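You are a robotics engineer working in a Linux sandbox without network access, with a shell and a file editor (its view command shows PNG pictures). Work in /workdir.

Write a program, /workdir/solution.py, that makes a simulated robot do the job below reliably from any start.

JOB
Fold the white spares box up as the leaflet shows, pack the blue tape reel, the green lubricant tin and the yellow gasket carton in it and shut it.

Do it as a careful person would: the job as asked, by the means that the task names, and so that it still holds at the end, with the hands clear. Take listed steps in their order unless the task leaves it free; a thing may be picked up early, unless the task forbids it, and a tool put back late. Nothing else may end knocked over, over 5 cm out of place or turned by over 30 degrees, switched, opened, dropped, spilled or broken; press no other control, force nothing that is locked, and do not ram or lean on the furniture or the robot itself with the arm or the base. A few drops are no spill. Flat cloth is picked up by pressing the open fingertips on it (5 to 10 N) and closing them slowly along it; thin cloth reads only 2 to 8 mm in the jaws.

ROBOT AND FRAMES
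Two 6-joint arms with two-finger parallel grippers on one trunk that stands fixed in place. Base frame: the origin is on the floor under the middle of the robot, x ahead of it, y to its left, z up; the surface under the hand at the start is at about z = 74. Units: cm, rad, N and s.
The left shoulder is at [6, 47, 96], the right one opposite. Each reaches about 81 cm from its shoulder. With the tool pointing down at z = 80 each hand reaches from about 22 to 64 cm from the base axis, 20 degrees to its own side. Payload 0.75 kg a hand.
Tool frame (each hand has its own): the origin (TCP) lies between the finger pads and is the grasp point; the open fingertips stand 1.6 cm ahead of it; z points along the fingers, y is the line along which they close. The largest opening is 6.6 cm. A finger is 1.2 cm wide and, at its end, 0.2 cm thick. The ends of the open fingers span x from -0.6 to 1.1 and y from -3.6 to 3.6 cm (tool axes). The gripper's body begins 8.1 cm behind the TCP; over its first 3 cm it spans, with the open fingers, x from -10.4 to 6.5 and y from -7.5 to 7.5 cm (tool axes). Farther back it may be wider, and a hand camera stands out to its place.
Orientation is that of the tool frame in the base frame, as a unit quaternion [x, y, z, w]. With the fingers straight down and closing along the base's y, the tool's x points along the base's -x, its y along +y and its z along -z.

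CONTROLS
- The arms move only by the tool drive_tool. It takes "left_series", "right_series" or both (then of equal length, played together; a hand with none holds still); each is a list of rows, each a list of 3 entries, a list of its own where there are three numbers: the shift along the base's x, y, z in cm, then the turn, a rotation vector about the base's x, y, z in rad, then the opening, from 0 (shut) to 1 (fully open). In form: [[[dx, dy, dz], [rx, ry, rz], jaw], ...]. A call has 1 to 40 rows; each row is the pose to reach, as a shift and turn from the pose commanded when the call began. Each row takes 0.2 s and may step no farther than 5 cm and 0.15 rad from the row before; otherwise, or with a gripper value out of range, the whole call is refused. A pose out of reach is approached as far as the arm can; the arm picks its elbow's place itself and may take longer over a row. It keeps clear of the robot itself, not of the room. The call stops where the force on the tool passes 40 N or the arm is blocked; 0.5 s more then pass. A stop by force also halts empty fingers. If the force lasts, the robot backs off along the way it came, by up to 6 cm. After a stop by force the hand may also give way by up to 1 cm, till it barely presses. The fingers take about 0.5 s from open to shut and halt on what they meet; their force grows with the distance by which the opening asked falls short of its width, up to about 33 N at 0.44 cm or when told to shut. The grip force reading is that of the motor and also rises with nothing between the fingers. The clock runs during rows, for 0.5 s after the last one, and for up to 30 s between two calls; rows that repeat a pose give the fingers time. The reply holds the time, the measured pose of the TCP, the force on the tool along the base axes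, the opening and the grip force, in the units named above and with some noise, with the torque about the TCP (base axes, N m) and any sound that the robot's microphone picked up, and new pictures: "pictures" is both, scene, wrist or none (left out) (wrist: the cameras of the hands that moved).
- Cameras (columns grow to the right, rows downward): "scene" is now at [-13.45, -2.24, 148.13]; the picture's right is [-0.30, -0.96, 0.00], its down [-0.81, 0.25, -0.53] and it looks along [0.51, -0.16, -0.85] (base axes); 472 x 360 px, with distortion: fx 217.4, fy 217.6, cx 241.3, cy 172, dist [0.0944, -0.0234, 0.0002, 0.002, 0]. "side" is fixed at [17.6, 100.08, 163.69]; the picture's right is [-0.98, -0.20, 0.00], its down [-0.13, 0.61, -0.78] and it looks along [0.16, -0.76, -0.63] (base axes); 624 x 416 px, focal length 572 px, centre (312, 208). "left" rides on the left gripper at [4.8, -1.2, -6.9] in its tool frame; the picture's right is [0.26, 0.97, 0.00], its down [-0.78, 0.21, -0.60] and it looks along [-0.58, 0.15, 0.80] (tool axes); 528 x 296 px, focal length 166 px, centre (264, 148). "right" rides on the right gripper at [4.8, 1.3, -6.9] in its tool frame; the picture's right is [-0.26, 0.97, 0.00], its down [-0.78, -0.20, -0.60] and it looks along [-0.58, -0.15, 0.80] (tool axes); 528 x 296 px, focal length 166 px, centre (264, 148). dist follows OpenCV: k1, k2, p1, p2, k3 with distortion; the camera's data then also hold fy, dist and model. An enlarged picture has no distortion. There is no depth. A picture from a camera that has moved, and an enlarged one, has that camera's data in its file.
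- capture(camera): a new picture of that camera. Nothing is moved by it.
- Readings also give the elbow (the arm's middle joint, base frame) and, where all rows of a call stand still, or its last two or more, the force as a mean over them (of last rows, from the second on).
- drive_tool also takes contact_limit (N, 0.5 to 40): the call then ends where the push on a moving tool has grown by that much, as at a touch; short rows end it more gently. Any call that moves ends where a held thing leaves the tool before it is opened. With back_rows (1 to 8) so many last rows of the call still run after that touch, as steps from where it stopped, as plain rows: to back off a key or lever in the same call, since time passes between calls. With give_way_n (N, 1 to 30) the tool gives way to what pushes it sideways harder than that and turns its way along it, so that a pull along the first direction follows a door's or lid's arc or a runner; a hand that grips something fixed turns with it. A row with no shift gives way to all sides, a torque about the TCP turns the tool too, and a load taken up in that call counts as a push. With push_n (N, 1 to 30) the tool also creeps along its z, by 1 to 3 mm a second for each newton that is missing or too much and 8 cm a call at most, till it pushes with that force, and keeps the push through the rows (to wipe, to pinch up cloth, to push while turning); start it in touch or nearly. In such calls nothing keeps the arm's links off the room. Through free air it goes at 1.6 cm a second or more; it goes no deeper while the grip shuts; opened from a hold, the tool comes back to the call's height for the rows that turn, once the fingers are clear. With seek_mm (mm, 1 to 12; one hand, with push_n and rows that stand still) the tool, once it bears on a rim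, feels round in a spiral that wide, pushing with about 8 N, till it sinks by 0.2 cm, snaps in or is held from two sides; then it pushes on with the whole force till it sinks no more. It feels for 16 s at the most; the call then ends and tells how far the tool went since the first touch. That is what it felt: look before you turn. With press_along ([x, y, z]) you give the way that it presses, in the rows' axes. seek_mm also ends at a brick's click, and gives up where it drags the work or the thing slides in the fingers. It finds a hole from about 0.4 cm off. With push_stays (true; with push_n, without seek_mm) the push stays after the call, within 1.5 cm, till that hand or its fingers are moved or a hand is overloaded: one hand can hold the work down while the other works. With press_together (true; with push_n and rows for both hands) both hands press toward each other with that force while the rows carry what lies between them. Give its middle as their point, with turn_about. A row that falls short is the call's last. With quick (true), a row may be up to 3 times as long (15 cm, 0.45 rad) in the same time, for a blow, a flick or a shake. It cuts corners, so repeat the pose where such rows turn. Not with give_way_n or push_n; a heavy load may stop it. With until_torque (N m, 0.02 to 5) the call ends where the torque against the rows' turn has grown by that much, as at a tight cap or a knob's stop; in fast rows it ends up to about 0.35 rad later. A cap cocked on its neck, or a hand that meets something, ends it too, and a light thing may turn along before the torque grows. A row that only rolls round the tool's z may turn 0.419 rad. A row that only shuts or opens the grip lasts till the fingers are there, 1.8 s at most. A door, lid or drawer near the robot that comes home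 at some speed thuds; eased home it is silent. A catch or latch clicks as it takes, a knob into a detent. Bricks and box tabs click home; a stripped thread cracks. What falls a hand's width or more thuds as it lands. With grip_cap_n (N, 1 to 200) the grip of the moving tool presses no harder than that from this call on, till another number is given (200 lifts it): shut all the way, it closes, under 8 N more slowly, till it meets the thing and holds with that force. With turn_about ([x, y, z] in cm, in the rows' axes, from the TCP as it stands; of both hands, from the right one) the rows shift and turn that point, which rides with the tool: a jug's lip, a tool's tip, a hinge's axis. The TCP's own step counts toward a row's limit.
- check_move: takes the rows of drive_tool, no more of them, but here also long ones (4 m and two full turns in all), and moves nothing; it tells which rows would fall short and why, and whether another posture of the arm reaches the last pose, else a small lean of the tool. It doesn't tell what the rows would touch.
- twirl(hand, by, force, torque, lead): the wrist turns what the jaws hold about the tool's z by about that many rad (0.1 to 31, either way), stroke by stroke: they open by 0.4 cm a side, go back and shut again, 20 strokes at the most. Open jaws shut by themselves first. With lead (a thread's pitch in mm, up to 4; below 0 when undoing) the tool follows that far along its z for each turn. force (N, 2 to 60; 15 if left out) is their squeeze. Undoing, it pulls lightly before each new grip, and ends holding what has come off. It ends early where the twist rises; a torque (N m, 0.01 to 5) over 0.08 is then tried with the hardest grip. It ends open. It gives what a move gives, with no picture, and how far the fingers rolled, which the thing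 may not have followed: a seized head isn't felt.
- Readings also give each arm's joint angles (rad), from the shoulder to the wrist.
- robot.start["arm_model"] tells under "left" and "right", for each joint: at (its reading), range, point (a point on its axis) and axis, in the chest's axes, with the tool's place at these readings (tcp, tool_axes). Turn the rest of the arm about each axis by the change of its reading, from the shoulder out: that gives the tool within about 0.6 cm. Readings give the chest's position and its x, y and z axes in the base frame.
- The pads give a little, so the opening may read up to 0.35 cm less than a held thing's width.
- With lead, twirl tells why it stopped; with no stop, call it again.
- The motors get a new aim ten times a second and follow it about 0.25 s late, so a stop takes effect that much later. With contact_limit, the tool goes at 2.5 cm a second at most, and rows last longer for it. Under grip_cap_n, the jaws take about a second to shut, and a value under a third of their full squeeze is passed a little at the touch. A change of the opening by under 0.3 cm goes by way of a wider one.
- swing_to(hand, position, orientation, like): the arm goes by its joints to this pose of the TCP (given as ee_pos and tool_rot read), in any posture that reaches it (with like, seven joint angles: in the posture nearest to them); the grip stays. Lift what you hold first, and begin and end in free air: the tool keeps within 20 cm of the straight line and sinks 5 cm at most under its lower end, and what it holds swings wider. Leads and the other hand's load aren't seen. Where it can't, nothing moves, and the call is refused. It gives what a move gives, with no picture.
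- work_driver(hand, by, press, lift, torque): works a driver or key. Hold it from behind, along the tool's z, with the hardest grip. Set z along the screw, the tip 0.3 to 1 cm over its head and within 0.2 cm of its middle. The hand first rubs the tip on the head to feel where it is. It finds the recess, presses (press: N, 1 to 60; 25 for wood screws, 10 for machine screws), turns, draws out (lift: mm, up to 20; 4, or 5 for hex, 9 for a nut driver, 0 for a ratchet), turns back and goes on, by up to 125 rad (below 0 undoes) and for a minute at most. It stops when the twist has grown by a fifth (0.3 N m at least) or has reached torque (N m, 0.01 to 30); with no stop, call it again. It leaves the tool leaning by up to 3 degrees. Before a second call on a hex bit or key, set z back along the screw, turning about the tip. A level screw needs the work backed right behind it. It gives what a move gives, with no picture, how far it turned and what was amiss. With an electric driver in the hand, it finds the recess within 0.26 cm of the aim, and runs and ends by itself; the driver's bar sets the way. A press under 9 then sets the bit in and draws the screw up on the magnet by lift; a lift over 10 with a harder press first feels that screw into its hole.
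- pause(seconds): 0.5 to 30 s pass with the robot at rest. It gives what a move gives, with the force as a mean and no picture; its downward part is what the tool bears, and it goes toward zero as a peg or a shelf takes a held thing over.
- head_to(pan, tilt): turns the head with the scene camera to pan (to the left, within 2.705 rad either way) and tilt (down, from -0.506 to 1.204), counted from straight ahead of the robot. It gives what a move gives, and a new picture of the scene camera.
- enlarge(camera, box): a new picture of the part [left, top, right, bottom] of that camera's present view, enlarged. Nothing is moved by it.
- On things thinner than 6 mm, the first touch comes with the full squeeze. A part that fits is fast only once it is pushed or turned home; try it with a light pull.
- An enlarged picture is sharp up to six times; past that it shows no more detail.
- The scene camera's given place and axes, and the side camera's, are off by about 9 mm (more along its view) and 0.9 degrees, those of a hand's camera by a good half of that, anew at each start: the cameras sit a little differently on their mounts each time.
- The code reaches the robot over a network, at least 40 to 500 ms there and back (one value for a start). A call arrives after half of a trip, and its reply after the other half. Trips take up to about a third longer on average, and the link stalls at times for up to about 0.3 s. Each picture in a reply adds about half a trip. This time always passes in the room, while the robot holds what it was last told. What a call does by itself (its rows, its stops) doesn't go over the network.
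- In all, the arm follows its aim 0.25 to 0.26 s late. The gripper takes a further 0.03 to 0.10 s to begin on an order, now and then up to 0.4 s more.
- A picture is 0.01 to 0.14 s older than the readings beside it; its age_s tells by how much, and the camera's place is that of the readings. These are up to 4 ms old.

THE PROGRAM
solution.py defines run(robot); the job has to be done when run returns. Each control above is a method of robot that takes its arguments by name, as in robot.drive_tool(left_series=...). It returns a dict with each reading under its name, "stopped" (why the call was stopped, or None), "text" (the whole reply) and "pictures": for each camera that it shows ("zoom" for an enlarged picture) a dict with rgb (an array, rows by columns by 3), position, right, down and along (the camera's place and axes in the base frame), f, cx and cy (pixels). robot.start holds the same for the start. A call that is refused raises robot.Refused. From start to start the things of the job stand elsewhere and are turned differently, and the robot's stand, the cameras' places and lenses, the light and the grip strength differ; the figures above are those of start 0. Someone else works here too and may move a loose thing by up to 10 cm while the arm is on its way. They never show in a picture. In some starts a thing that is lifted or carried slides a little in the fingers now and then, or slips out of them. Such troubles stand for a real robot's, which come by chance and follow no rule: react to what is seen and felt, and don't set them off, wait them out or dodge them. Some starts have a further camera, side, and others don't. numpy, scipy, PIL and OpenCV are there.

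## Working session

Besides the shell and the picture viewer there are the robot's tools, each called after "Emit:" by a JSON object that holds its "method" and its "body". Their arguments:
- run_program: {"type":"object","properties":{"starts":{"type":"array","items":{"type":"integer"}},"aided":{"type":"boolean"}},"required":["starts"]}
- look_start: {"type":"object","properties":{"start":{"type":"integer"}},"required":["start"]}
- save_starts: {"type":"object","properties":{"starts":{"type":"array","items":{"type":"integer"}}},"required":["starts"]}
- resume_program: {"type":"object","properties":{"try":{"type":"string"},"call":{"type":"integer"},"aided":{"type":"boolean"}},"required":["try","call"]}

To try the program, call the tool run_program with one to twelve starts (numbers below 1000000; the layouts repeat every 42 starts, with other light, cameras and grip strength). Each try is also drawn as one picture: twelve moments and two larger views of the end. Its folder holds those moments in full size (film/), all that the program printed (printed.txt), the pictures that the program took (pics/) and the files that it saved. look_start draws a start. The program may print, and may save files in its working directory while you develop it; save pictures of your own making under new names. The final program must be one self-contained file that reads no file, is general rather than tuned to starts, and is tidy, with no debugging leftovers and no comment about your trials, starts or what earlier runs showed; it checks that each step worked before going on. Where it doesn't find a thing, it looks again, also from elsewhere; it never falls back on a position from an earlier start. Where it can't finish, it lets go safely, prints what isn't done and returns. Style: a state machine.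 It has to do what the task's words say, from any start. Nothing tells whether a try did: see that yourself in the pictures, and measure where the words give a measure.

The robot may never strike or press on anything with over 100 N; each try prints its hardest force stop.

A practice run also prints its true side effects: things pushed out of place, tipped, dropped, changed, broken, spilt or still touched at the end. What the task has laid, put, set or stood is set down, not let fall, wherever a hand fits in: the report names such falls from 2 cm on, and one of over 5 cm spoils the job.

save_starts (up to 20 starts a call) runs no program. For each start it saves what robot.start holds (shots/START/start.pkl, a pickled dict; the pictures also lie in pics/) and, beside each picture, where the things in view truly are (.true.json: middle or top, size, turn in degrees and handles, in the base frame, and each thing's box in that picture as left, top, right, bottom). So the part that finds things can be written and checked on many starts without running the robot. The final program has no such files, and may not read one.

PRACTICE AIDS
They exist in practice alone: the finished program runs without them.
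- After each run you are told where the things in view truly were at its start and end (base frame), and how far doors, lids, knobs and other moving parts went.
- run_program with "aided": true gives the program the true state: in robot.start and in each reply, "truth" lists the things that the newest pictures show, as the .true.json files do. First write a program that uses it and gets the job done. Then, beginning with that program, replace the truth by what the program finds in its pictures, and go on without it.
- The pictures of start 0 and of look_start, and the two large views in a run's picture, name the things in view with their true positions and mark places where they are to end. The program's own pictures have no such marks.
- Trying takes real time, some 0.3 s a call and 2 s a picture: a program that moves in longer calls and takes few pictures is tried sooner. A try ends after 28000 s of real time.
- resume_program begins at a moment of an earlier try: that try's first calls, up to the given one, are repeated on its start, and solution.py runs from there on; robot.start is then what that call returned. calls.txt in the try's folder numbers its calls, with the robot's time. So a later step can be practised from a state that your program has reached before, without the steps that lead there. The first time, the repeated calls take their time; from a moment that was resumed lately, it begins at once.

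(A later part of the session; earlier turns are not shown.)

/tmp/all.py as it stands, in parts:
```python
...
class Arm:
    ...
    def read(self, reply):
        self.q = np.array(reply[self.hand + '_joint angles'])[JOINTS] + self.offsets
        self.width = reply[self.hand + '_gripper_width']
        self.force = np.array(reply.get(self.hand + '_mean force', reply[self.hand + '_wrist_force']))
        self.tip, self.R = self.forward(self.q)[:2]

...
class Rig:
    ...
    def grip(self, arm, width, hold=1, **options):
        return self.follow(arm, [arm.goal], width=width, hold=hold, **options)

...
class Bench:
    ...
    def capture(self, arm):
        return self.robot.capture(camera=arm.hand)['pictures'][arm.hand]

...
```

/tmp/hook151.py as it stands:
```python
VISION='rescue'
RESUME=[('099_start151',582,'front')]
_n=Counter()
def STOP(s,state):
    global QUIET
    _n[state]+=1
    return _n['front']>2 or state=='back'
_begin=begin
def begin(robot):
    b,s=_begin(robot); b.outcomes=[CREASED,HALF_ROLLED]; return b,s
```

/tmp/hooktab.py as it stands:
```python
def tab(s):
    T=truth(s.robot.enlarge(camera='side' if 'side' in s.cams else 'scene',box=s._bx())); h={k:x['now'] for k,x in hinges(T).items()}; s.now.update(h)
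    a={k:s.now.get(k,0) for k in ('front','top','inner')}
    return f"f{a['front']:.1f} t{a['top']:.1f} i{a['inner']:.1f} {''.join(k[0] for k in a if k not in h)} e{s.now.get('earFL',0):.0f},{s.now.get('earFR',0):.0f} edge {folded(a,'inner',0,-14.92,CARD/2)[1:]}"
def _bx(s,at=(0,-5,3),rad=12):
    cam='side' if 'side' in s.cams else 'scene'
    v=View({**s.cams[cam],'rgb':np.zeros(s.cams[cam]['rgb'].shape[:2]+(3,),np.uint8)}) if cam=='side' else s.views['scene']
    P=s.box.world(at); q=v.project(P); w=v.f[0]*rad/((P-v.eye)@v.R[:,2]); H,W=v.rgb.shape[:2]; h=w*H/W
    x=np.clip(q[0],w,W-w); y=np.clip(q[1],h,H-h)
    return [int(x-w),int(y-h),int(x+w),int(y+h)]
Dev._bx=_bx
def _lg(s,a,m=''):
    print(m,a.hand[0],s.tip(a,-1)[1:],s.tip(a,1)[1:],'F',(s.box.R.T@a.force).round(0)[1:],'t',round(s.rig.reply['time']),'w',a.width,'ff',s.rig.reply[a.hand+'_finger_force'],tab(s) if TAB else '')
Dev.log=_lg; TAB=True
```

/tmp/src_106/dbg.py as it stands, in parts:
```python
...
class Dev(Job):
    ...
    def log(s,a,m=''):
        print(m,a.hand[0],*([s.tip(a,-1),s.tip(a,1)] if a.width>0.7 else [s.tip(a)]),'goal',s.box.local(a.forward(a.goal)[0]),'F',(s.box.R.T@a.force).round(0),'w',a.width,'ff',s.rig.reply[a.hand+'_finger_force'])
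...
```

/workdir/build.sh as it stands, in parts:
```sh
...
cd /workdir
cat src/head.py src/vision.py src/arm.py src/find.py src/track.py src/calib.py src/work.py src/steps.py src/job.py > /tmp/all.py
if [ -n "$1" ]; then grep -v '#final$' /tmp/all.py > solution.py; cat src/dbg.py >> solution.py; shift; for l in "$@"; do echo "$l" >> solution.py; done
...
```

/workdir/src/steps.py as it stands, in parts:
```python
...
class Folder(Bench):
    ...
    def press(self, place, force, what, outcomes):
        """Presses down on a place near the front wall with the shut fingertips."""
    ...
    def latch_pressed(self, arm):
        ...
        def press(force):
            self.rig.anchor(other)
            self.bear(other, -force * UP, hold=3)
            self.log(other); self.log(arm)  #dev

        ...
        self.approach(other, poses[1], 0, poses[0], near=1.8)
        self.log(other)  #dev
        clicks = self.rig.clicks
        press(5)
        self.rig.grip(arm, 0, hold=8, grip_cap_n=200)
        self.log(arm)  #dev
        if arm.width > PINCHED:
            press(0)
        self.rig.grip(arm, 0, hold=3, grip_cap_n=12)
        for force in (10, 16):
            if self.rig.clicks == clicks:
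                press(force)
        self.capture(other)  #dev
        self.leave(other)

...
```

```bash
cd /workdir && sed -n 1,260p src/job.py
```

```text
# ---------------------------------------------------------------- the things
CARRY_FORCE = 12.0
SLANTS = (0, 12, 24, 34, 44)


def hover(pose):
    """The pose from which the hand's camera sees all of a thing that is to be gripped in this one."""
    return back_off(pose, 7 / -pose[1][2, 2])


class Packer(Folder):
    def look_for(self, thing, near, within):
        """Looks with the head's camera closely at each patch of a thing's colour, and failing that with the hands' from above."""
        def view(place, reach):
            return self.cal.scene_view(self.enlarge(place + reach * np.array([U + V, U - V, V - U, -U - V])))

        wide = view(near, within)
        patches = [place + TABLE * UP for place, _ in thing.guesses(wide, thing.pixels(wide), near, within)]
        for place in sorted(patches, key=lambda place: self.gap(place[None], thing)[0] <= 0):
            if thing.find(view(place, 12), self.box, place, 5):
                return True
        for arm, place in ((self.right, (32, -8)), (self.left, (32, 12)), (self.right, (44, -20)), (self.left, (48, 18))):
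            self.park(self.other(arm))
            q = arm.posture(np.array([*place, TABLE + 22]), axes(lean(12, U), U))
            if q is not None:
                self.travel(arm, q, OPENING)
                if thing.find(arm.view(self.capture(arm)), self.box, near, 60):
                    return True
        return False

    def picks(self, thing, steepest):
        """The best ways to grip a thing: (cost, arm, poses, (heading, slant)); the fingers close across their heading."""
        middle, card = self.box.local(thing.place) + thing.size[2] / 2 * UP, self.box.outline()
        points, blocks = hand_shape(min(OPENING, thing.size[1] + 2.0))
        headings = np.radians(np.arange(0, 360, 20)) if thing.round else thing.yaw - self.box.yaw + np.array([0, np.pi])
        options = []
        for slant, heading, side, cant in product(SLANTS, headings, (1, -1), (0,) if thing.round else (0, 9, -9)):
            toward = turn(UP * heading) @ U
            R = turn(toward * np.radians(cant)) @ axes(lean(slant, toward), side * toward)
            pose = (middle + R[:, 2] * (thing.size[2] / 2 - 0.3 - 0.55 * abs(R[2, 0]) - 1.5 * abs(R[2, 1])) / -R[2, 2], R)
            if slant <= steepest and (slant or side > 0):
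                tip, R = self.pose(*pose)
                gap = min(self.gap(tip + points @ R.T, thing).min(), block_gap(card, (tip, R), blocks) + 0.4)
                cost = (slant / 20) ** 2 + abs(cant) / 3 + np.exp((0.8 - gap) / 0.35)
                options += [(cost, arm, [hover(pose), pose], (heading, slant)) for arm in (self.left, self.right)]
        return [pick for arm, slant in product((self.left, self.right), SLANTS)
                for pick in self.rank([o for o in options if o[1] is arm and o[3][1] == slant], card, 3, BODY)]

    def move(self, thing, targets, steepest=44):
        """Takes a thing to one of the targets: (cost, place in the base frame, the heading to set it down with or None)."""
        options, start = [], self.box.local(thing.place)
        for cost, arm, poses, (heading, slant), _ in self.picks(thing, steepest):
            shoulder = arm.points[0]
            near = []
            for target in sorted((t for t in targets if np.linalg.norm((t[1] - shoulder)[:2]) < 58 + 0.4 * slant), key=lambda t: t[0]):
                if len(near) < 8 and all(np.linalg.norm(target[1] - t[1]) > 2.5 for t in near):
                    near.append(target)
            for more, place, wanted in near:
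                swing = np.arctan2(*(place - shoulder)[1::-1]) - np.arctan2(*(thing.place - shoulder)[1::-1])
                turns = swing + np.array([0, 0.7, -0.7]) if wanted is None else wanted - self.box.yaw - heading + np.array([0, np.pi])
                for spin in (turns + np.pi) % (2 * np.pi) - np.pi:
                    def carried(part):
                        R = turn(UP * spin * part)
                        return start + part * (self.box.local(place) - start) + R @ (poses[1][0] - start), R @ poses[1][1]

                    way = [raised(carried(part), 4) for part in (0.2, 0.5, 0.8)] + [hover(carried(1)), carried(1)]
                    options.append((cost + more + 0.3 * abs(spin), arm, poses + way, (place, spin)))
        cost, arm, poses, (place, spin), _ = self.only(self.rank(options, self.box.outline(), 1, BODY), 'move the ' + thing.name)
        yield cost
        print('   move', thing.name, arm.hand, round(cost, 1), thing.place, '->', place, 'spin', round(spin, 2), (self.box.R @ poses[1][1])[:, 2])  #dev
        self.park(self.other(arm))
        self.travel(arm, arm.posture(*self.pose(*poses[0])), min(OPENING, thing.size[1] + 2.0))
        was, yaw = thing.place, thing.yaw
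        seen = thing.find(arm.view(self.capture(arm)), self.box, was, 14)
        self.attempts[thing.name] = 0 if seen else self.attempts[thing.name] + 1
        if self.attempts[thing.name] % 2:      # once the head's camera has found it again, that will do
            thing.place = None
            raise Failed(f'the {thing.name} is not where it was')
        self.check(thing)  #dev
        twist = 0.0 if thing.round else (thing.yaw - yaw + np.pi / 2) % np.pi - np.pi / 2
        if np.linalg.norm(thing.place - was) > 2.0 or abs(twist) > 0.25:
            raise Failed(f'the {thing.name} has moved')
        tip, R = self.pose(*poses[1])
        hold = turn(UP * twist) @ (tip - was), turn(UP * twist) @ R
        self.rig.move(arm, (thing.place + hold[0] + 2.4 * UP, hold[1]), step=2)
        self.rig.settle(arm)
        self.rig.move(arm, (thing.place + hold[0], None))
        self.rig.settle(arm, 0.2, 1)
        self.rig.grip(arm, 0, hold=3, grip_cap_n=CARRY_FORCE)
        self.log(arm)  #dev
        if abs(arm.width - thing.size[1] + 0.1) > 0.45:
            thing.place = None
            raise Failed(f'the {thing.name} was not gripped')
        self.rig.anchor(arm)
        self.bring(arm, thing, hold, place, spin - twist)

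    def bring(self, arm, thing, hold, place, spin):
        """Carries a gripped thing no higher than it must go, sets it down and looks where it lies.

        If the hand meets something it tries a higher way, and failing that it puts the thing back."""
        def pose(part, height):
            R = turn(UP * spin * part)
            return start + part * (place - start) + R @ hold[0] + height * UP, R @ hold[1]

        def lead(path, step):
            stopped = self.rig.follow(arm, path, step=step)
            if arm.width < thing.size[1] - 0.7:
                thing.place = None
                raise Failed(f'the {thing.name} slipped out of the fingers')
            self.rig.settle(arm, 0.15, 2)
            self.log(arm)  #dev
            return stopped

        start, card = thing.place, self.box.outline()
        parts = np.linspace(0, 1, int(np.linalg.norm(place - start) / 1.5) + 3)
        heights = []
        for at in start + parts[:, None] * (place - start):
            under = card[np.linalg.norm((card - at)[:, :2], axis=1) < thing.radius + 3.5, 2]
            crowded = self.gap(at[None], thing)[0] < thing.radius + 3.5 or self.box.holds(at)
            heights.append(max(under.max(initial=0) - at[2] + 1.2, Clutter.LOW + 0.4 if crowded else 2.0))
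        up = self.rig.line(arm, [pose(0, heights[0])])
        way = up[-1:] + self.rig.line(arm, [pose(*stop) for stop in zip(parts, heights)], up[-1])
        self.rig.line(arm, [pose(1, 0)], way[-1])      # fails, if it must, before the thing is lifted
        lead(up, 1.0)
        if lead(way, 1.6) and lead([lifted(arm.q, 12), lifted(way[-1], 12), way[-1]], 1.6):
            lead([lifted(arm.q, 6), lifted(way[0], 12), way[0]], 1.6)
            place, spin = start, 0.0
        lead(self.rig.line(arm, [pose(1, 2.3 if self.box.holds(place) else 1.2)]), 1.0)
        self.rig.move(arm, pose(1, 0), step=0.6)
        self.rig.bear(arm, -3 * UP)
        self.rig.grip(arm, min(OPENING, arm.width + 0.9), hold=2)
        self.rig.anchor(arm)
        self.rig.move(arm, (arm.tip - 2.5 * arm.R[:, 2], None), hover(pose(1, 0)), step=1.5, push=np.zeros(3))
        thing.place, thing.yaw = place, thing.yaw + spin
        if not thing.find(arm.view(self.capture(arm)), self.box, place, 14):
            thing.place = None
        self.check(thing)  #dev

    def fetch(self, thing):
        """Draws a thing nearer that lies too far off to be gripped."""
        options = []
        for arm, slant, side, short, swerve in product((self.left, self.right), (34, 44, 50), (1, -1), (0, 0.6, 1.2), (0, 0.6, -0.6)):
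            reach = self.box.R.T @ unit((thing.place - arm.points[0]) * [1, 1, 0])
            pose = (self.box.local(thing.place) + (thing.size[2] + 0.4) * UP - short * reach, axes(lean(slant, reach), side * reach))
            way = -7 * turn(UP * swerve) @ reach
            spare = self.gap((thing.place + self.box.R @ way)[None], thing)[0] - thing.radius
            options.append((2 * short + abs(swerve) + np.exp(2 - spare), arm, pose, way))
        yield from self.slide(options, 'fetch the ' + thing.name, 6, BODY)
        thing.place = None

    def free_places(self, thing):
        """Places on the table with room for a thing and the fingers, and how much room each has to spare."""
        places = map_points(self.box.origin[2])[::6, 20:-20:6][self.clutter.seen[::6, 20:-20:6]]
        hull = cv2.convexHull(self.box.outline()[:, :2].astype(np.float32))
        card = [-cv2.pointPolygonTest(hull, (x, y), True) for x, y, _ in places]
        spare = np.minimum(self.gap(places, thing), card) - thing.radius - 1.8
        return places[spare > 0], spare[spare > 0]

    def slot(self, thing):
        """The place in the box near a thing's own at which it has most room."""
        best = (-np.inf,)
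        for shift in product(np.arange(-1.5, 1.6, 0.25), repeat=2):
            place = np.r_[thing.slot + shift, CARD]
            rim = thing.solid(place, 0)
            gaps = [other.gap(self.box.world(rim)).min() for other in self.things
                    if other.inside and other.place is not None and other is not thing]
            best = max(best, (min(0.6, room_in_box(rim), *gaps) - 0.2 * np.linalg.norm(shift), *place))
        return self.box.world(best[1:])

    def packed(self, thing):
        """Whether it lies in the box, clear of the other things and of the ways of the wings and the tuck flap."""
        if not thing.inside:
            return False
        rim = thing.solid(thing.place, thing.yaw)
        earlier = [other.gap(rim).min() for other in self.things[:self.things.index(thing)]]
        return room_in_box(self.box.local(rim)) > -0.2 and min(earlier, default=0) > -0.35


def room_in_box(points):
    return min(8.1 - np.abs(points[:, 0]).max(), points[:, 1].min() + 4.1, 5.6 - points[:, 1].max())


# ---------------------------------------------------------------- the job
# Spots (x, y, turn, tilt) at which both arms reach well for each stage, the better ones first.
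def spots(xs, ys, turns):
    return [np.array([x, y, yaw, 0.0]) for yaw, y, x in product(turns, ys, xs)]


LENGTHWAYS = spots((35, 33, 31), (5, 8, 2), (-90, -75, -105))
CROSSWAYS = spots((47, 44, 50, 31), (7, 4), (0,))
FRONTWAYS = spots((34, 32), (5, 2, 9), (0, -10))
ROLLING = spots((35, 33), (2, 4, 0), (3, 12))
TIPPING = spots((33, 31), (3, 0, 6), (-30, -42))
TIPPED = spots((24,), (7.5,), (-69, -63, -75)) + spots((27,), (1, 4), (-50,)) + spots((25.5, 22.5), (7.5, 10, 4), (-69, -60))
SHUTTING = spots((35, 37, 33), (2, 4, 0), (-5,))
EARS = ('earFL', 'earFR', 'earBR', 'earBL')
LIFTED = 8


class Job(Packer):
    """The states. Each one judges the box as it was last seen, does one thing and names the state that follows."""
    seatings = 0

    def price(self, steps, spot=None):
        """What the dearest of the steps would cost with the box at this spot."""
        was, worst = self.box, 0.0
        self.box = was if spot is None else was.at(*spot)
        try:
            base = self.card_cost(self.box)
            for step in steps:
                worst = max(worst, next(step())) if base + worst < self.too_dear else worst
            return base + worst
        except Failed:
            return np.inf
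        finally:
            self.box = was

    def work(self, choices, spots, fair=5.0):
        """Does the first step of one of the choices if that can be done well here; else takes the box to a better spot."""
        astray = min(np.sum(((spot - self.box.spot) / [3, 3, 9, 10]) ** 2) for spot in spots)
        best = (self.too_dear, None, None)
        for spot, steps in product([None] * int(astray < fair) + spots, choices):
            cost = self.price(steps, spot) + (astray if spot is None else 0.0)
            print('      price', spot, round(cost, 1))  #dev
            if cost < best[0] - 1.0 and (spot is None or np.abs((spot - self.box.spot) / [1, 1, 3, 10]).max() > 1):
                best = (cost, spot, steps)
            if best[0] < fair:
                break
        _, spot, steps = best
        if steps is None:
            raise NoWay('there is no spot at which the hands reach')
        self.do(steps[0]() if spot is None else self.carry(spot) if any(self.wall_grasps()) else self.drag(spot))

    def do(self, step):
        self.stale = True
        for _ in step:
            pass

    def do_first(self, step, *others):
        """Does the first of the steps for which there is a way."""
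        try:
            next(step)
        except NoWay:
            if not others:
                raise
            return self.do_first(*others)
        self.do(step)

    def flat_spots(self):
        yaw = self.box.spot[2]
        return [np.r_[spot[:2], yaw, 0] for spot in (LENGTHWAYS[:9] if abs(yaw + 90) < 45 else CROSSWAYS)]

    def route(self):
        """Points of the table that the card will sweep over."""
        def first_clear(spots, angles):
            box = Box(self.box.origin, 0, angles)
            return max(spots, key=lambda spot: min(2.5, self.clutter.gap(box.at(*spot).outline()).min()))
```

```bash
cd /workdir && cat src/arm.py | sed -n 90,236p; grep -v price $(ls -d runs/*_start151|tail -1)/log.txt | grep -v '^\[-[0-9]' | cut -c1-200 | tail -40
```

```text
            way = J.T @ error
            J[:, ((q <= low) & (way < 0)) | ((q >= high) & (way > 0))] = 0
            q = np.clip(q + np.linalg.solve(J.T @ J + 4 * np.eye(6), J.T @ error), low, high)
        return q if np.linalg.norm(error[:3]) < 0.2 and np.linalg.norm(error[3:]) < 0.5 else None

    def posture(self, tip, R):
        """Joint angles for this pose with the elbow up and the forearm rolled least, or None."""
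        wrist = tip - R[:, 2] * np.linalg.norm(self.p0 - self.points[4]) - self.points[1]
        if np.linalg.norm(wrist) > 60.0:
            return None
        was = self.points[4] - self.points[1]
        seed = np.array([0, 0.6, 1.3, 0, 1.0, 0])
        seed[0] = self.home[0] + self.axes[0, 2] * (np.arctan2(wrist[1], wrist[0]) - np.arctan2(was[1], was[0]))
        S, dirs = self.forward(seed)[1::2]
        x = S.T @ R[:, 0]
        seed[5] = np.clip(np.arctan2(x[1], x[0]) * np.sign(dirs[5] @ S[:, 2]), -2.9, 2.9)
        return self.solve(tip, R, seed)

    def finger(self, side):
        """The tip of the finger on the tool's +y (1) or -y (-1) side."""
        return self.tip + side * self.width / 2 * self.R[:, 1]

    def view(self, pic, q=None, slack=(0.12, 0.005)):
        """The hand camera's picture, placed where the camera truly is."""
        q = self.q if q is None else q
        tip, R = self.forward(q)[:2]
        read_tip, read_R = self.forward(q - self.offsets)[:2]
        view = View(pic, slack, tip)
        mount = turn(self.mount[3:])
        view.R = R @ mount @ read_R.T @ view.R
        view.eye = tip + R @ (self.mount[:3] + mount @ read_R.T @ (view.eye - read_tip))
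        return view


class Rig:
    """Both arms. Moves are given as true joint angles."""

    def __init__(self, robot):
        self.robot = robot
        self.arms = {hand: Arm(robot.start, hand) for hand in HANDS}
        self.reply, self.clicks = robot.start, 0

    def take(self, reply):
        self.reply = reply
        self.clicks += sum(line.count('click') for line in reply.get('text', '').splitlines() if line.startswith('heard'))
        for arm in self.arms.values():
            arm.read(reply)
        return reply

    def play(self, series, **options):
        """Plays {arm: [(joint angles to command, jaw), ...]}; returns why it was stopped, or None."""
        count = max(len(rows) for rows in series.values())
        series = {arm: (rows + rows[-1:] * count)[:count] for arm, rows in series.items()}
        for _ in range(count // 40 + 6):
            for arm, rows in series.items():
                tip0, R0 = arm.forward(arm.sent)[:2]
                out = []
                for q, jaw in rows[:40]:
                    tip, R = arm.forward(q)[:2]
                    shift = tip - tip0 - (R - R0) @ TIP
                    out.append([shift.tolist(), rotvec(R @ R0.T).tolist(), float(np.clip(jaw, 0, 1))])
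                options[arm.hand + '_series'] = out
                arm.sent, arm.jaw = q.copy(), jaw
            stopped = self.take(self.robot.drive_tool(**options))['stopped']
            slipped = re.search(r'row (\d+).*left the tool', stopped or '')
            if stopped and not slipped:
                break
            for arm, rows in series.items():
                series[arm] = rows[max(int(slipped[1]), 1) - 1 if slipped else 40:]
                if slipped or 'approached as far' in self.reply['text']:
                    arm.sent = arm.command(arm.q, arm.width, pushing=not slipped)
                    series[arm][:0] = [(q, jaw) for first, jaw in series[arm][:1] for q in np.linspace(arm.sent, first, 5)[1:-1]]
            if not any(series.values()):
                return None
        for arm in self.arms.values():
            if arm in series or 'force' in stopped:
                arm.restart()
        return stopped

    def rows(self, arm, path, widths, pushes, step, hold=0):
        """Rows (joint angles to command, jaw) through true postures, none much longer than `step`."""
        def split(q0, q1, size):
            (p0, R0), (p1, R1) = arm.forward(q0)[:2], arm.forward(q1)[:2]
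            n = int(np.ceil(max(np.linalg.norm(p1 - p0) / size, np.linalg.norm(rotvec(R1 @ R0.T)) / min(0.11, 0.06 * size),
                                np.abs(q1 - q0).max() / min(0.1, 0.06 * size), 1)))
            return [q0 + (q1 - q0) * i / n for i in range(1, n + 1)]

        rows = [(arm.sent, arm.jaw)]
        for waypoint, width, arm.push in zip(path, np.broadcast_to(widths, len(path)), np.broadcast_to(pushes, (len(path), 3))):
            commands, was = [rows[-1][0]], rows[-1][1] * OPENING
            for q in split(arm.goal, waypoint, step):
                arm.advance(q)
                commands += split(commands[-1], arm.command(q, width or arm.width), step + 0.5)
            stages = max(1, int(abs(width - was) / 0.5))      # the jaw is quicker than the arm, so it follows in stages
            shares = np.floor(np.linspace(0, stages, len(commands))[1:]) / stages
            rows += [(c, (was + share * (width - was)) / OPENING) for c, share in zip(commands[1:], shares)]
        return rows[1:] + rows[-1:] * hold

    def line(self, arm, poses, seed=None):
        """True joint angles along straight lines through these (tip, R); R may be None to keep it."""
        q = arm.goal if seed is None else seed
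        out = []
        for tip, R in poses:
            p0, R0 = arm.forward(q)[:2]
            R = R0 if R is None else R
            spin = rotvec(R @ R0.T)
            n = int(np.ceil(max(np.linalg.norm(tip - p0) / 2.0, np.linalg.norm(spin) / 0.1, 1)))
            for i in range(1, n + 1):
                goal = (p0 + (tip - p0) * i / n, turn(spin * i / n) @ R0, q)
                q = arm.solve(*goal)
                q = arm.strain(*goal) if q is None else q
                if q is None:
                    raise Failed(f'the {arm.hand} hand cannot reach {np.round(tip, 1)}')
                out.append(q)
        return out

    def follow(self, arm, path, step=1.0, width=None, push=None, hold=0, **options):
        """Goes through true joint angles; the opening to ask and the push are one for all or one for each."""
        rows = self.rows(arm, path, arm.jaw * OPENING if width is None else width, arm.push if push is None else push, step, hold)
        return self.play({arm: rows}, **options)

    def move(self, arm, *poses, **options):
        return self.follow(arm, self.line(arm, poses), **options)

    def anchor(self, arm):
        """Takes the measured posture for the goal of the command that stands."""
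        arm.goal = arm.q.copy()
        arm.sent = arm.command(arm.q, arm.width)

    def settle(self, arm, within=0.12, tries=3):
        """Leads the command on till the fingertips are at their goal."""
        goal = arm.goal
        tip, R = arm.forward(goal)[:2]
        for _ in range(tries):
            if max(np.linalg.norm(tip - arm.tip), 8 * np.linalg.norm(rotvec(R @ arm.R.T))) < within:
                break
            self.anchor(arm)
            self.follow(arm, [goal])

    def grip(self, arm, width, hold=1, **options):
        return self.follow(arm, [arm.goal], width=width, hold=hold, **options)

    def bear(self, arm, force, finger=0, **options):
        """Lets the fingertips, or the one on this side, push with this force where they are."""
        arm.trail = np.clip(arm.trail + arm.torques(arm.goal, force - arm.push, np.zeros(3)) / STIFFNESS / FRICTION, -1, 1)
        arm.push, arm.pushing = np.array(force, float), finger
        return self.follow(arm, [arm.goal], **options)
resume ('099_start151', 582, 'front')
   track 11 0 0.82
   see 590 ([34.8, 3.9, 74.1], 3.0, 0) 
   VISION err [ 0.1 -0.1  0.3  0. ] {} 2s
== front call 590 t 1683 real 11 spot [35.   4.2  3.8  0. ]
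   pair roll the front wall right [10.8  4.1  5.1  1.8] [-3. -1.  6.] hold [-1.5   2.2   0.43] [-0.42 -0.52 -0.74] 3.0
   beside [-0.45 -0.7  -0.56] [ 0.25 -0.   -0.97] [34.93  3.88 74.09]
 r [-6.31  1.44] [-3.67  1.45] F [ 6. -0.] t 1746 w 2.64 ff 0.6 f87.0 t62.7 i92.0  e90,90 edge [-3.65  1.22]
   see 618 ([34.8, 3.8, 74.2], 4.0, 0) earFR 90 earFL 90 front 87 top 63 inner 92
   travel via 1 0.5 0.2
 l [-6.37  4.65] [-6.37  4.65] F [6. 3.] t 1758 w 0.0 ff 26.2 f87.0 t62.7 i91.8  e90,90 edge [-3.64  1.23]
 l [-6.38  4.55] [-6.38  4.55] F [-1. 12.] t 1760 w 0.0 ff 25.7 f87.3 t69.9 i84.3  e90,90 edge [-3.58  1.15]
 r [-6.22  1.56] [-3.61  1.57] F [ 3. -2.] t 1760 w 2.61 ff 0.6 f87.3 t69.9 i84.3  e90,90 edge [-3.58  1.15]
 r [-5.57  1.49] [-4.72  1.49] F [2. 0.] t 1765 w 0.85 ff 24.0 f90.0 t70.8 i109.3  e90,90 edge [-5.29  0.63]
 l [-6.15  4.43] [-6.15  4.43] F [-2. 21.] t 1770 w 0.0 ff 25.7 f90.5 t70.7 i109.4  e90,90 edge [-5.29  0.62]
 r [-5.54  1.5 ] [-4.69  1.5 ] F [ 2. -0.] t 1770 w 0.85 ff 23.9 f90.5 t70.8 i109.4  e90,90 edge [-5.3   0.62]
 l [-6.04  4.43] [-6.04  4.43] F [-7. 30.] t 1773 w 0.0 ff 25.4 f90.6 t70.8 i109.3  e90,90 edge [-5.29  0.62]
 r [-5.58  1.44] [-4.73  1.44] F [ 1. -0.] t 1773 w 0.85 ff 24.4 f90.6 t70.8 i109.3  e90,90 edge [-5.29  0.62]
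   track 11 0 0.8
   see 646 ([34.6, 4.4, 74.1], 3.0, 0) front 90 top 70 inner 108
   VISION err [ 0.2 -0.1  0.1  0. ] {'top': -25, 'inner': -17} 2s
== front call 646 t 1793 real 140 spot [34.8  4.8  3.5  0. ]
 r [-5.58  4.8 ] [-5.58  4.8 ] F [ 1. 15.] t 1808 w 0.0 ff 0.0 f89.8 t70.0 i107.9  e90,90 edge [-5.14  0.64]
 r [-5.58  4.8 ] [-5.58  4.8 ] F [-2. 20.] t 1810 w 0.0 ff 0.2 f89.7 t70.3 i107.5  e90,90 edge [-5.14  0.64]
 r [-5.58  4.8 ] [-5.58  4.8 ] F [-2. 27.] t 1812 w 0.0 ff 0.1 f89.6 t70.6 i107.1  e90,90 edge [-5.13  0.64]
   track 11 0 0.8
   see 662 ([34.6, 4.3, 74.2], 3.0, 0) front 90 top 70 inner 107
   VISION err [ 0.1 -0.1  0.1  0. ] {'top': -25, 'inner': -16} 3s
== front call 662 t 1820 real 177 spot [34.8  4.6  3.5  0. ]
```

```bash
cd /workdir && sed -n 260,452p src/job.py; cat src/dbg.py
```

```text
        sides = dict.fromkeys(('sideL', 'sideR') + EARS, 90)
        tray = dict(sides, front=90, top=90, inner=90)
        stages = [(self.flat_spots(), {}), (LENGTHWAYS, {}), (FRONTWAYS, sides), (ROLLING, dict(sides, front=20, top=40)), (TIPPING, tray),
                  (TIPPED, dict(tray, back=45)), (SHUTTING, dict(tray, back=45))]
        points, was = [], self.box.spot
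        for spots, angles in stages:
            spot = first_clear(spots, angles)
            points += [Box(self.box.origin, 0, angles).at(*at).outline() for at in np.linspace(was, spot, 9)[2 * (not points):]]
            was = spot
        return cKDTree(np.vstack(points)[:, :2])

    def survey(self):
        self.calibrate()
        middle = np.array([44, 0, TABLE])
        view = self.cal.scene_view(self.enlarge(middle + np.array(list(product((-22, 30), (-44, 52), (0,)))), 0))
        for thing in self.things:
            if not thing.find(view, self.box, middle, 42) and not self.look_for(thing, middle, 32):
                raise Failed(f'the {thing.name} is not to be seen')
            self.check(thing)  #dev
        self.clutter = Clutter(view, self.box, self.things)
        self.zone = self.route()
        return 'clear'

    def in_the_way(self, thing):
        return self.zone.query(thing.solid(thing.place, thing.yaw)[:, :2])[0].min() < 2.8

    def found(self, thing):
        if thing.place is None and not self.look_for(thing, np.array([44, -8, TABLE]), 42):
            raise Failed(f'the {thing.name} is not to be seen')
        return thing

    def clear(self):
        todo = [thing for thing in self.things if self.in_the_way(self.found(thing))]
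        if not todo:
            return 'sides'
        thing = min(todo, key=lambda thing: np.linalg.norm(thing.place - self.right.points[0]))
        places, spare = self.free_places(thing)
        reach = np.linalg.norm((places - self.right.points[0])[:, :2], axis=1)
        costs = (0.05 * np.linalg.norm(places - thing.place, axis=1) + np.maximum(reach - 54, 0) ** 2 / 25 + 2 * np.exp(-spare / 0.7)
                 + np.maximum(28 - reach, 0) / 2)
        aside = self.zone.query(places[:, :2])[0] - thing.radius - 3.6
        best = places[np.argmin(costs + 100 * (aside < 0))]
        costs = np.where(aside < 0, 9 + 0.15 * np.linalg.norm(places - best, axis=1) + np.exp(-spare), costs)
        self.do(self.move(thing, [(cost, place, None) for cost, place in zip(costs, places) if cost < self.too_dear]))
        return 'clear'

    def flap_steps(self, flap, fold, offsets=(0, 2, -2)):
        """A flap that has twice stayed flat when prised is pinched up first."""
        pinch = self.box.angles[flap.name] < LIFTED and self.attempts[flap.name] % 4 > 1
        return [partial(self.lift, flap, offsets)] * int(pinch) + [partial(fold, flap)]

    def sides(self):
        todo = [flap for flap in SIDES if self.box.angles[flap.name] < 84]
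        if not todo:
            return 'ears'
        todo.sort(key=lambda flap: (self.box.angles[flap.name] < LIFTED, -(self.box.R @ flap.out)[0]))
        self.work([self.flap_steps(flap, self.fold_side) for flap in todo], LENGTHWAYS if any(self.wall_grasps()) else self.flat_spots())
        return 'sides'

    def ears(self):
        todo = [name for name in EARS if self.box.angles[name] < 68]
        if not todo:
            return 'crease'
        self.work([[partial(self.fold_ear, todo[0])]], spots((37,), (5, 2, 8), (-90,)) + LENGTHWAYS)
        return 'ears'

    def crease(self):
        angles, tries = self.box.angles, self.attempts[CREASING]
        if angles['front'] > 8 and (angles['top'] + angles['inner'] > 23 or tries > 4):
            return 'front'
        started = angles['front'] + angles['top'] + angles['inner'] >= LIFTED + 3 * (tries % 2)
        first = self.fold_inner if self.attempts['inner'] % 3 == 2 else partial(self.lift, FRONT)
        self.work([[first] * (not started) + [self.crease_front]], FRONTWAYS)
        return 'crease'

    def rolled(self):
        """Whether the front wall stands, as it does only with its inner panel down; once its tabs have clicked the tray is fast."""
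        if self.box.angles['front'] < 75 and not self.fixed:
            self.rig.clicks = 0
            return False
        tray = {**dict.fromkeys(('sideL', 'sideR', 'earFL', 'earFR'), 90), **ROLLED}
        self.box.bend(tray)
        self.fixed = tray if self.rig.clicks else {}
        return True

    def front(self):
        if not self.rolled():
            self.seatings = 0
            self.work([[self.roll]], ROLLING, 13)
        elif not self.fixed and self.seatings < 2:
            self.seatings += 1
            self.do(self.seat())
        else:
            return 'back'
        return 'front'

    def back(self):
        if not self.rolled():
            return 'front'
        if self.box.angles['back'] > 33:
            self.box.bend({'earBL': 89, 'earBR': 89})
            return 'wings'
        self.work([[self.raise_back]], TIPPING)
        return 'back'

    def wings(self):
        todo = [flap for flap in WINGS if self.box.angles[flap.name] < 86]
        if not todo:
            return 'tuck'
        self.work([self.flap_steps(todo[0], self.fold_wing, (0,))], [spot + [0, 0, 0, self.box.angles['back']] for spot in TIPPED], 9)
        return 'wings'

    def tuck(self):
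        if self.box.angles['tilt'] > 5:
            self.do(self.carry(SHUTTING[0]))
        elif self.box.angles['flap'] < 42:
            self.work([[self.fold_tuck]], SHUTTING)
        else:
            return 'pack'
        return 'tuck'

    def pack(self):
        if np.abs((SHUTTING[0] - self.box.spot) / [3, 3, 10, 5]).max() > 1:
            self.do(self.carry(SHUTTING[0]))
            return 'pack'
        for thing in self.things:
            seen = copy(thing)
            if thing.inside and not seen.find(self.scene, self.box, self.box.origin, 10):
                thing.place = None
            elif thing.inside and (thing.place is None or np.linalg.norm(seen.place - thing.place) > 0.8):
                thing.place, thing.yaw, thing.inside = seen.place, seen.yaw, seen.inside
        thing = next((thing for thing in self.things if not self.packed(self.found(thing))), None)
        if thing is None:
            return 'close'
        places, spare = self.free_places(thing)
        costs = (0.3 * np.linalg.norm(places[:, :2] - [36, -16], axis=1) + 2 * np.exp(-spare / 0.7)
                 + 9 * (np.linalg.norm(places - thing.place, axis=1) < 4))
        self.do_first(self.move(thing, [(0.0, self.slot(thing), self.box.yaw)], 24),
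                      self.move(thing, [(cost, place, None) for cost, place in zip(costs, places)]), self.fetch(thing))
        return 'pack'

    def close(self):
        over = self.box.angles['back'] + self.box.angles['lid']
        if self.box.angles['back'] > 80 and over > 175:
            return 'done'
        if over > 150:
            self.attempts['ajar'] += 1
            self.do(self.nudge() if over < 168 and self.attempts['ajar'] % 2 else
                    self.press(folded(self.box.angles, 'lid', 0, 19, -0.1), 14, 'press the lid down', [SHUT]))
        else:
            self.work([[self.shut]], SHUTTING)
        return 'close'

    def withdraw(self):
        """Lets go of whatever the hands hold or press on and draws them back."""
        for arm in (self.left, self.right):
            self.rig.anchor(arm)
            if arm.tip[2] < TABLE + 16:
                self.rig.follow(arm, [arm.goal], width=min(OPENING, arm.width + 1.5), push=np.zeros(3), hold=2)
                self.leave(arm)


# state: (what it stands for, how many turns it may take)
STATES = {'survey': ('find the blank and the things', 3), 'clear': ('clear the work place', 14), 'sides': ('fold the sides up', 28),
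          'ears': ('fold the ears in', 18), 'crease': (CREASING, 24), 'front': ('roll the front wall home', 36),
          'back': ('fold the back wall up', 9), 'wings': ('fold the wings in', 32),
          'tuck': ('fold the tuck flap in', 8), 'pack': ('pack the things', 20),
          'close': (CLOSING, 16)}


def run(robot):
    job, state = begin(robot)  #dev
    job, state = Job(robot), 'survey'  #final
    turns, troubles = Counter(), (Failed, robot.Refused, ValueError, cv2.error)      # the last two: a fit with nothing to go on
    while state != 'done' and turns[state] < STATES[state][1]:
        turns[state] += 1
        try:
            if job.stale:
                job.look()
            job.turn(state)  #dev
            state, job.too_dear = getattr(job, state)(), TOO_DEAR
        except troubles as trouble:
            print(f'Could not {STATES[state][0]}: {trouble}')
            if isinstance(trouble, NoWay):
                job.too_dear = min(3 * job.too_dear, 9 * TOO_DEAR)
            with suppress(*troubles):
                job.withdraw()
    with suppress(*troubles):
        job.park()
    left = [] if state == 'done' else [what for what, _ in list(STATES.values())[list(STATES).index(state):]]
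    job.finish(state, turns)  #dev
    print('Not done: ' + '; '.join(left) if left else 'The box is folded, packed and shut.')


import pickle, os, sys, time, builtins, traceback
np.set_printoptions(precision=2,suppress=True,linewidth=200)
RESUME=None; QUIET=True; STOP=None; VISION=False; WRIST=True; SHOW=False
_log=[]
def print(*a,**k):
    if not _log: _log.append(open('log.txt','w'))
    builtins.print(*a,**k,file=_log[0],flush=True)
def save(o,n): pickle.dump(o,open(n+'.pkl','wb'))
def truth(r):
    t=r.get('truth') or []
    return {x['name']:x for x in (t['things'] if isinstance(t,dict) else t)}
SHORT={'back wall':'back','left back ear':'earBL','right back ear':'earBR','left front ear':'earFL','right front ear':'earFR','left side':'sideL','right side':'sideR','lid':'lid','left lid wing':'wingL','right lid wing':'wingR','front wall':'front','wall top':'top','inner wall':'inner','lid flap':'flap'}
def hinges(T): return {SHORT[n[17:]]:t for n,t in T.items() if 'now' in t and 'spares' in n}
def true_box(T,angles,z):
    t=T['white spares box']; A=dict(angles); H=hinges(T); A.update({k:h['now'] for k,h in H.items()})
    ax=[np.arctan2(x['axis'][1],x['axis'][0])-np.arctan2(*PANELS[k][2][::-1]) for k,x in H.items() if k in('back','front','lid','flap')+(('sideL','sideR') if t['tilt']<10 else ())]
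    yaw=np.angle(np.mean(np.exp(1j*np.array(ax)))) if ax else np.radians(t['yaw'])
    A['tilt']=A['back'] if t['tilt']>12 else 0
    b=Box([0,0,z],yaw,A); b.origin[:2]=(t['centre']-b.R@folded(A,'base',0,0))[:2]
    return b
class Dev(Job):
    watch=(); off=None
    def calibrate(s):
        s.cams={k:{a:(b if a!='rgb' else b[...,:0]) for a,b in v.items()} for k,v in s.robot.start['pictures'].items()}; s.shown={}; s.now={}
        Job.calibrate(s)
        T=s.robot.T
        if T: s.off=(s.box.origin-true_box(T,{},0).origin)*[1,1,0]
        print('box',s.off,s.box.origin,np.degrees(s.box.yaw).round(1),'side' in s.cams)
    def log(s,a,m=''):
        print(m,a.hand[0],*([s.tip(a,-1),s.tip(a,1)] if a.width>0.7 else [s.tip(a)]),'goal',s.box.local(a.forward(a.goal)[0]),'F',(s.box.R.T@a.force).round(0),'w',a.width,'ff',s.rig.reply[a.hand+'_finger_force'])
    def check(s,t):
        x=s.robot.T.get(t.name)
        print('   thing',t.name,t.place,t.misfits,*([] if x is None or t.place is None else ['err',(t.place-x['centre']-s.off)[:2],0 if t.round else round((np.degrees(t.yaw)-x['yaw']+90)%180-90),'local',s.box.local(t.place)]))
    def see(s,at=(0,0,2),rad=16,cam='side'):
        v=View({**s.cams[cam],'rgb':np.zeros(s.cams[cam]['rgb'].shape[:2]+(3,),np.uint8)}) if cam=='side' else s.views['scene']
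        P=s.box.world(at); q=v.project(P); w=v.f[0]*rad/((P-v.eye)@v.R[:,2]); H,W=v.rgb.shape[:2]; h=w*H/W
        x=np.clip(q[0],w,W-w); y=np.clip(q[1],h,H-h)
        r=s.robot.enlarge(camera=cam,box=[int(x-w),int(y-h),int(x+w),int(y+h)]); s.tell(truth(r)); return r
    def tell(s,T):
        b=T.get('white spares box'); now={k:h['now'] for k,h in hinges(T).items()}; s.now.update(now)
        if T: print('   see',s.robot.n,b and (b['centre'],b['yaw'],b['tilt']),' '.join(f'{k} {now[k]:.0f}' for k in HINGES if k in now and (k in s.unsure or abs(now[k]-s.shown.get(k,0))>2.5)))
        s.shown.update({k:v for k,v in now.items() if abs(v-s.shown.get(k,0))>2.5})
    def peek(s,at=(0,0,2),rad=17):
        if not QUIET: s.see(at,rad,'side' if 'side' in s.cams else 'scene')
    @property
    def unsure(s): return [h for h in HINGES if any(h in o for o in s.outcomes)]
    def sights(s,points,margin,arms):
        out=Job.sights(s,points,margin,arms); s.shots.append([{**{k:v for k,v in vars(x.view).items() if k in('R','eye','f','c','slack','pivot')},'png':cv2.imencode('.png',x.view.rgb)[1]} for x in out]); return out
    def look(s):
        before=(s.box.copy(),list(s.outcomes)); s.robot.T={}; s.shots=[]; unsure=s.unsure
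        if unsure and s.off is not None:
            for k in unsure:
                if k not in hinges(s.robot.T):
                    P=s.box.world(folded(s.box.angles,k,*np.mean(PANELS[k][3],0))); s.enlarge(P+[[3,3,3],[-3,-3,-3],[3,-3,3],[-3,3,3]],4)
        s.park(); n=s.robot.n; t0=time.process_time(); lost=False
        try: Job.look(s)
        except Failed:
            if VISION is True: raise
            lost=True
        T=s.robot.T; s.outcomes=before[1]; s.tell(T); s.outcomes=[]; s.stale=False
        tb=true_box(T,{**s.box.angles,**{k:h['now'] for k,h in hinges(T).items()}},s.box.origin[2]) if 'white spares box' in T else None
        if tb: tb.origin+=s.off
        pack=lambda b:b and (b.origin,b.yaw,b.angles)
        save(dict(n=n,before=pack(before[0]),outcomes=before[1],fixed=s.fixed,true=pack(tb),got=pack(s.box),listed=list(hinges(T)),shots=s.shots,T=T),f'look{n:04d}')
        if tb:
            e=s.box.spot-tb.spot; e[2]=(e[2]+180)%360-180; bad={k:round(s.box.angles[k]-tb.angles[k]) for k in hinges(T) if abs(s.box.angles[k]-tb.angles[k])>3}
            gross=lost or np.abs(e/[1.0,1.0,12,12]).max()>1 or max([abs(v) for k,v in bad.items() if k not in('top','inner','flap')],default=0)>16
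            print('   VISION','GROSS' if gross else 'err',e.round(1),bad,f'{time.process_time()-t0:.0f}s')
            if (gross and VISION=='rescue') or not VISION: s.box=tb
        else: print('   got',s.box.spot.round(1),{k:round(s.box.angles[k]) for k in unsure})
    def turn(s,state):
        print(f'== {state} call {s.robot.n} t {s.rig.reply["time"]:.0f} real {time.time()-s.robot.t0:.0f} spot',s.box and s.box.spot.round(1))
        if s.clutter is not None and not os.path.exists('base.pkl'): save((s.clutter,s.zone,s.views['scene']),'base')
        if s.cal: s.cal.shots=[]
        keep=s.robot,s.clutter,getattr(s,'zone',None),s.views,s.rig.reply,s.scene; s.shots=[]
        s.robot=s.rig.robot=s.clutter=s.zone=s.views=s.scene=None; s.rig.reply={k:v for k,v in keep[4].items() if k!='pictures'}
        col=[t.colour for t in s.things]
        for t in s.things: t.colour=None
        save((s,state),f'ck{keep[0].n:04d}')
        for t,c in zip(s.things,col): t.colour=c
        s.robot,s.clutter,s.zone,s.views,s.rig.reply,s.scene=keep; s.rig.robot=s.robot
        if STOP and STOP(s,state): s.finish(state,{}); raise Halt()
    def finish(s,state,turns):
        builtins.print(state,'real',round(time.time()-s.robot.t0),' '.join(f'{k}{v}' for k,v in turns.items()))
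class Halt(Exception): pass
class Tap:
    def __init__(s,robot,n=0): s.r=robot; s.n=n; s.start=robot.start; s.Refused=robot.Refused; s.T=truth(robot.start); s.t0=time.time()
    def __getattr__(s,k):
        f=getattr(s.r,k)
        def g(**a):
            s.n+=1; r=f(**a); s.T.update(truth(r))
            for l in r.get('text','').split('\n'):
                if k!='check_move' and any(w in l for w in ('sound','hear','click','thud','short','reach','meet')): print('   SOUND',s.n,l[:200])
            if r.get('stopped'): print('   STOP',s.n,r['stopped'][:110])
            return r
        return g
def register():
    import types
    m=sys.modules['sol']=types.ModuleType('sol')
    for k,v in list(globals().items()):
        if isinstance(v,type) and v.__module__ in (__name__,'sol'): v.__module__='sol'; setattr(m,k,v)
def begin(robot):
    register()
    if RESUME is None: return Dev(Tap(robot)),'survey'
    def ck(r): return pickle.load(open(f'/workdir/runs/{r[0]}/ck{r[1]:04d}.pkl','rb'))
    R=min(RESUME,key=lambda r:abs(ck(r)[0].rig.reply['time']-robot.start['time'])); n=R[1]; print('resume',R)
    b,state=ck(R); b.clutter,b.zone,scene=pickle.load(open(f'/workdir/runs/{R[0]}/base.pkl','rb')); b.views={'scene':scene}
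    for t,f in zip(b.things,things()): t.colour=f.colour
    b.robot=b.rig.robot=Tap(robot,n); b.rig.take(robot.start); b.stale=True
    for a in (b.left,b.right): b.rig.anchor(a)
    for t,f in zip(b.things,things()): t.slot=f.slot
    return b,state if len(R)==2 else R[2]
_run=run
def run(robot):
    try: _run(robot)
    except Halt: pass
    except Exception:
        print(traceback.format_exc()); builtins.print('CRASH',traceback.format_exc()[-300:])
```

```bash
cd /workdir && python3 - <<'E'
p='src/steps.py'; s=open(p).read()
old=s[s.index("        self.rig.grip(arm, 0, hold=3, grip_cap_n=12)\n"):s.index("        self.capture(other)  #dev\n")]
new='''        press(12)
        for width, force in ((0, 14), (0, 9), (0, 6), (arm.width + 0.4, 6)):
            if self.rig.clicks == clicks:
                self.rig.grip(arm, width, hold=3, grip_cap_n=force)
                self.log(arm)  #dev
'''
s=s.replace(old,new).replace("        self.capture(other)  #dev\n","")
open(p,'w').write(s)
E
./build.sh dev "$(cat /tmp/hook151.py /tmp/hooktab.py)"
```

```text
(no output)
```

Emit:
{"method": "resume_program", "body": {"try": "098_start151", "call": 688, "aided": true}}

```text
start 151: the program ran to its end; ended at 1910 s after 124 calls; force stops 0; side effects: none; picture: runs/112_start151/film.png
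truly, at the start (base frame, cm): white spares box middle [36.2, 18.1, 74.1], turned -112.0 degrees; blue tape reel middle [44.2, -8.9, 74.8], turned -171.0 degrees; white spares box inside top [36.3, 18.1, 74.3], turned -112.0 degrees; green lubricant tin middle [33.4, -4.2, 74.9], turned -162.0 degrees; yellow gasket carton middle [55.0, -3.4, 74.9], turned 163.0 degrees; white spares box front wall middle [28.7, 21.1, 74.1], turned to -0.0 degrees (shut 90.0, open 0.0); white spares box right side middle [32.0, 7.6, 74.1], turned to 0.0 degrees (shut 90.0, open 0.0); white spares box wall top middle [26.3, 22.0, 74.1], turned to -0.0 degrees (shut 90.0, open 0.0); white spares box right front ear middle [24.3, 10.7, 74.1], turned to -0.0 degrees (shut 90.0, open 0.0); white spares box inner wall middle [24.1, 22.9, 74.1], turned to -0.0 degrees (shut 90.0, open 0.0); white spares box back wall middle [43.7, 15.2, 74.1], turned to -0.0 degrees (shut 90.0, open 0.0); white spares box right back ear middle [39.5, 4.7, 74.1], turned to 0.0 degrees (shut 90.0, open 0.0); black diffuser middle [32.3, -24.2, 75.2], turned -90.0 degrees; white spares box left side middle [40.3, 28.7, 74.1], turned to 0.0 degrees (shut 90.0, open 0.0); white spares box left front ear middle [32.6, 31.7, 74.1], turned to -0.0 degrees (shut 90.0, open 0.0); black diffuser middle [41.1, -24.2, 75.2], turned -90.0 degrees
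truly, at the end (base frame, cm): white spares box middle [34.1, 4.3, 74.1], turned 5.0 degrees; blue tape reel middle [54.4, -17.7, 74.8], turned 176.0 degrees; white spares box inside top [34.1, 4.4, 74.3], turned 5.0 degrees; green lubricant tin middle [34.7, -40.2, 74.9], turned -164.0 degrees; yellow gasket carton middle [61.5, -40.7, 74.9], turned 72.0 degrees; clamp bridge middle [30.3, 45.0, 74.7], turned 0.0 degrees; clamp bridge middle [35.8, 45.0, 74.7], turned 0.0 degrees; cream impeller middle [32.3, -33.0, 75.0], turned -90.0 degrees; black diffuser middle [32.3, -24.2, 75.2], turned -90.0 degrees; black thumb knob middle [42.8, 41.8, 74.9], turned -90.0 degrees; cream impeller middle [41.1, -33.0, 75.0], turned -73.0 degrees; white spares box lid flap middle [32.1, 26.9, 74.2], turned to 0.0 degrees (shut 90.0, open 0.0); black diffuser middle [41.1, -24.2, 75.2], turned -90.0 degrees; black thumb knob middle [42.8, 48.2, 74.9], turned -90.0 degrees; blue valve cap middle [50.0, 41.8, 75.7], turned -90.0 degrees; blue valve cap middle [50.0, 48.2, 75.7], turned -90.0 degrees
truly, parts that move: white spares box front wall turns from 90 (shut) to 0 (open) degrees: -0 at the start, -0 to 90.7 on the way, 52.1 at the end; white spares box right side turns from 90 (shut) to 0 (open) degrees: 0 at the start, 0 to 91.7 on the way, 91.4 at the end; white spares box wall top turns from 90 (shut) to 0 (open) degrees: -0 at the start, -0 to 72.4 on the way, 45.5 at the end; white spares box right front ear turns from 90 (shut) to 0 (open) degrees: -0 at the start, -0 to 92.7 on the way, 89.3 at the end; white spares box inner wall turns from 90 (shut) to 0 (open) degrees: -0 at the start, -0 to 111 on the way, 65.7 at the end; white spares box back wall turns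 from 90 (shut) to 0 (open) degrees: -0 at the start, -0.1 to 0.4 on the way, 0 at the end; white spares box right back ear turns from 90 (shut) to 0 (open) degrees: 0 at the start, 0 to 85.1 on the way, 85.1 at the end; white spares box left side turns from 90 (shut) to 0 (open) degrees: 0 at the start, 0 to 91.7 on the way, 91.5 at the end
front real 250
```

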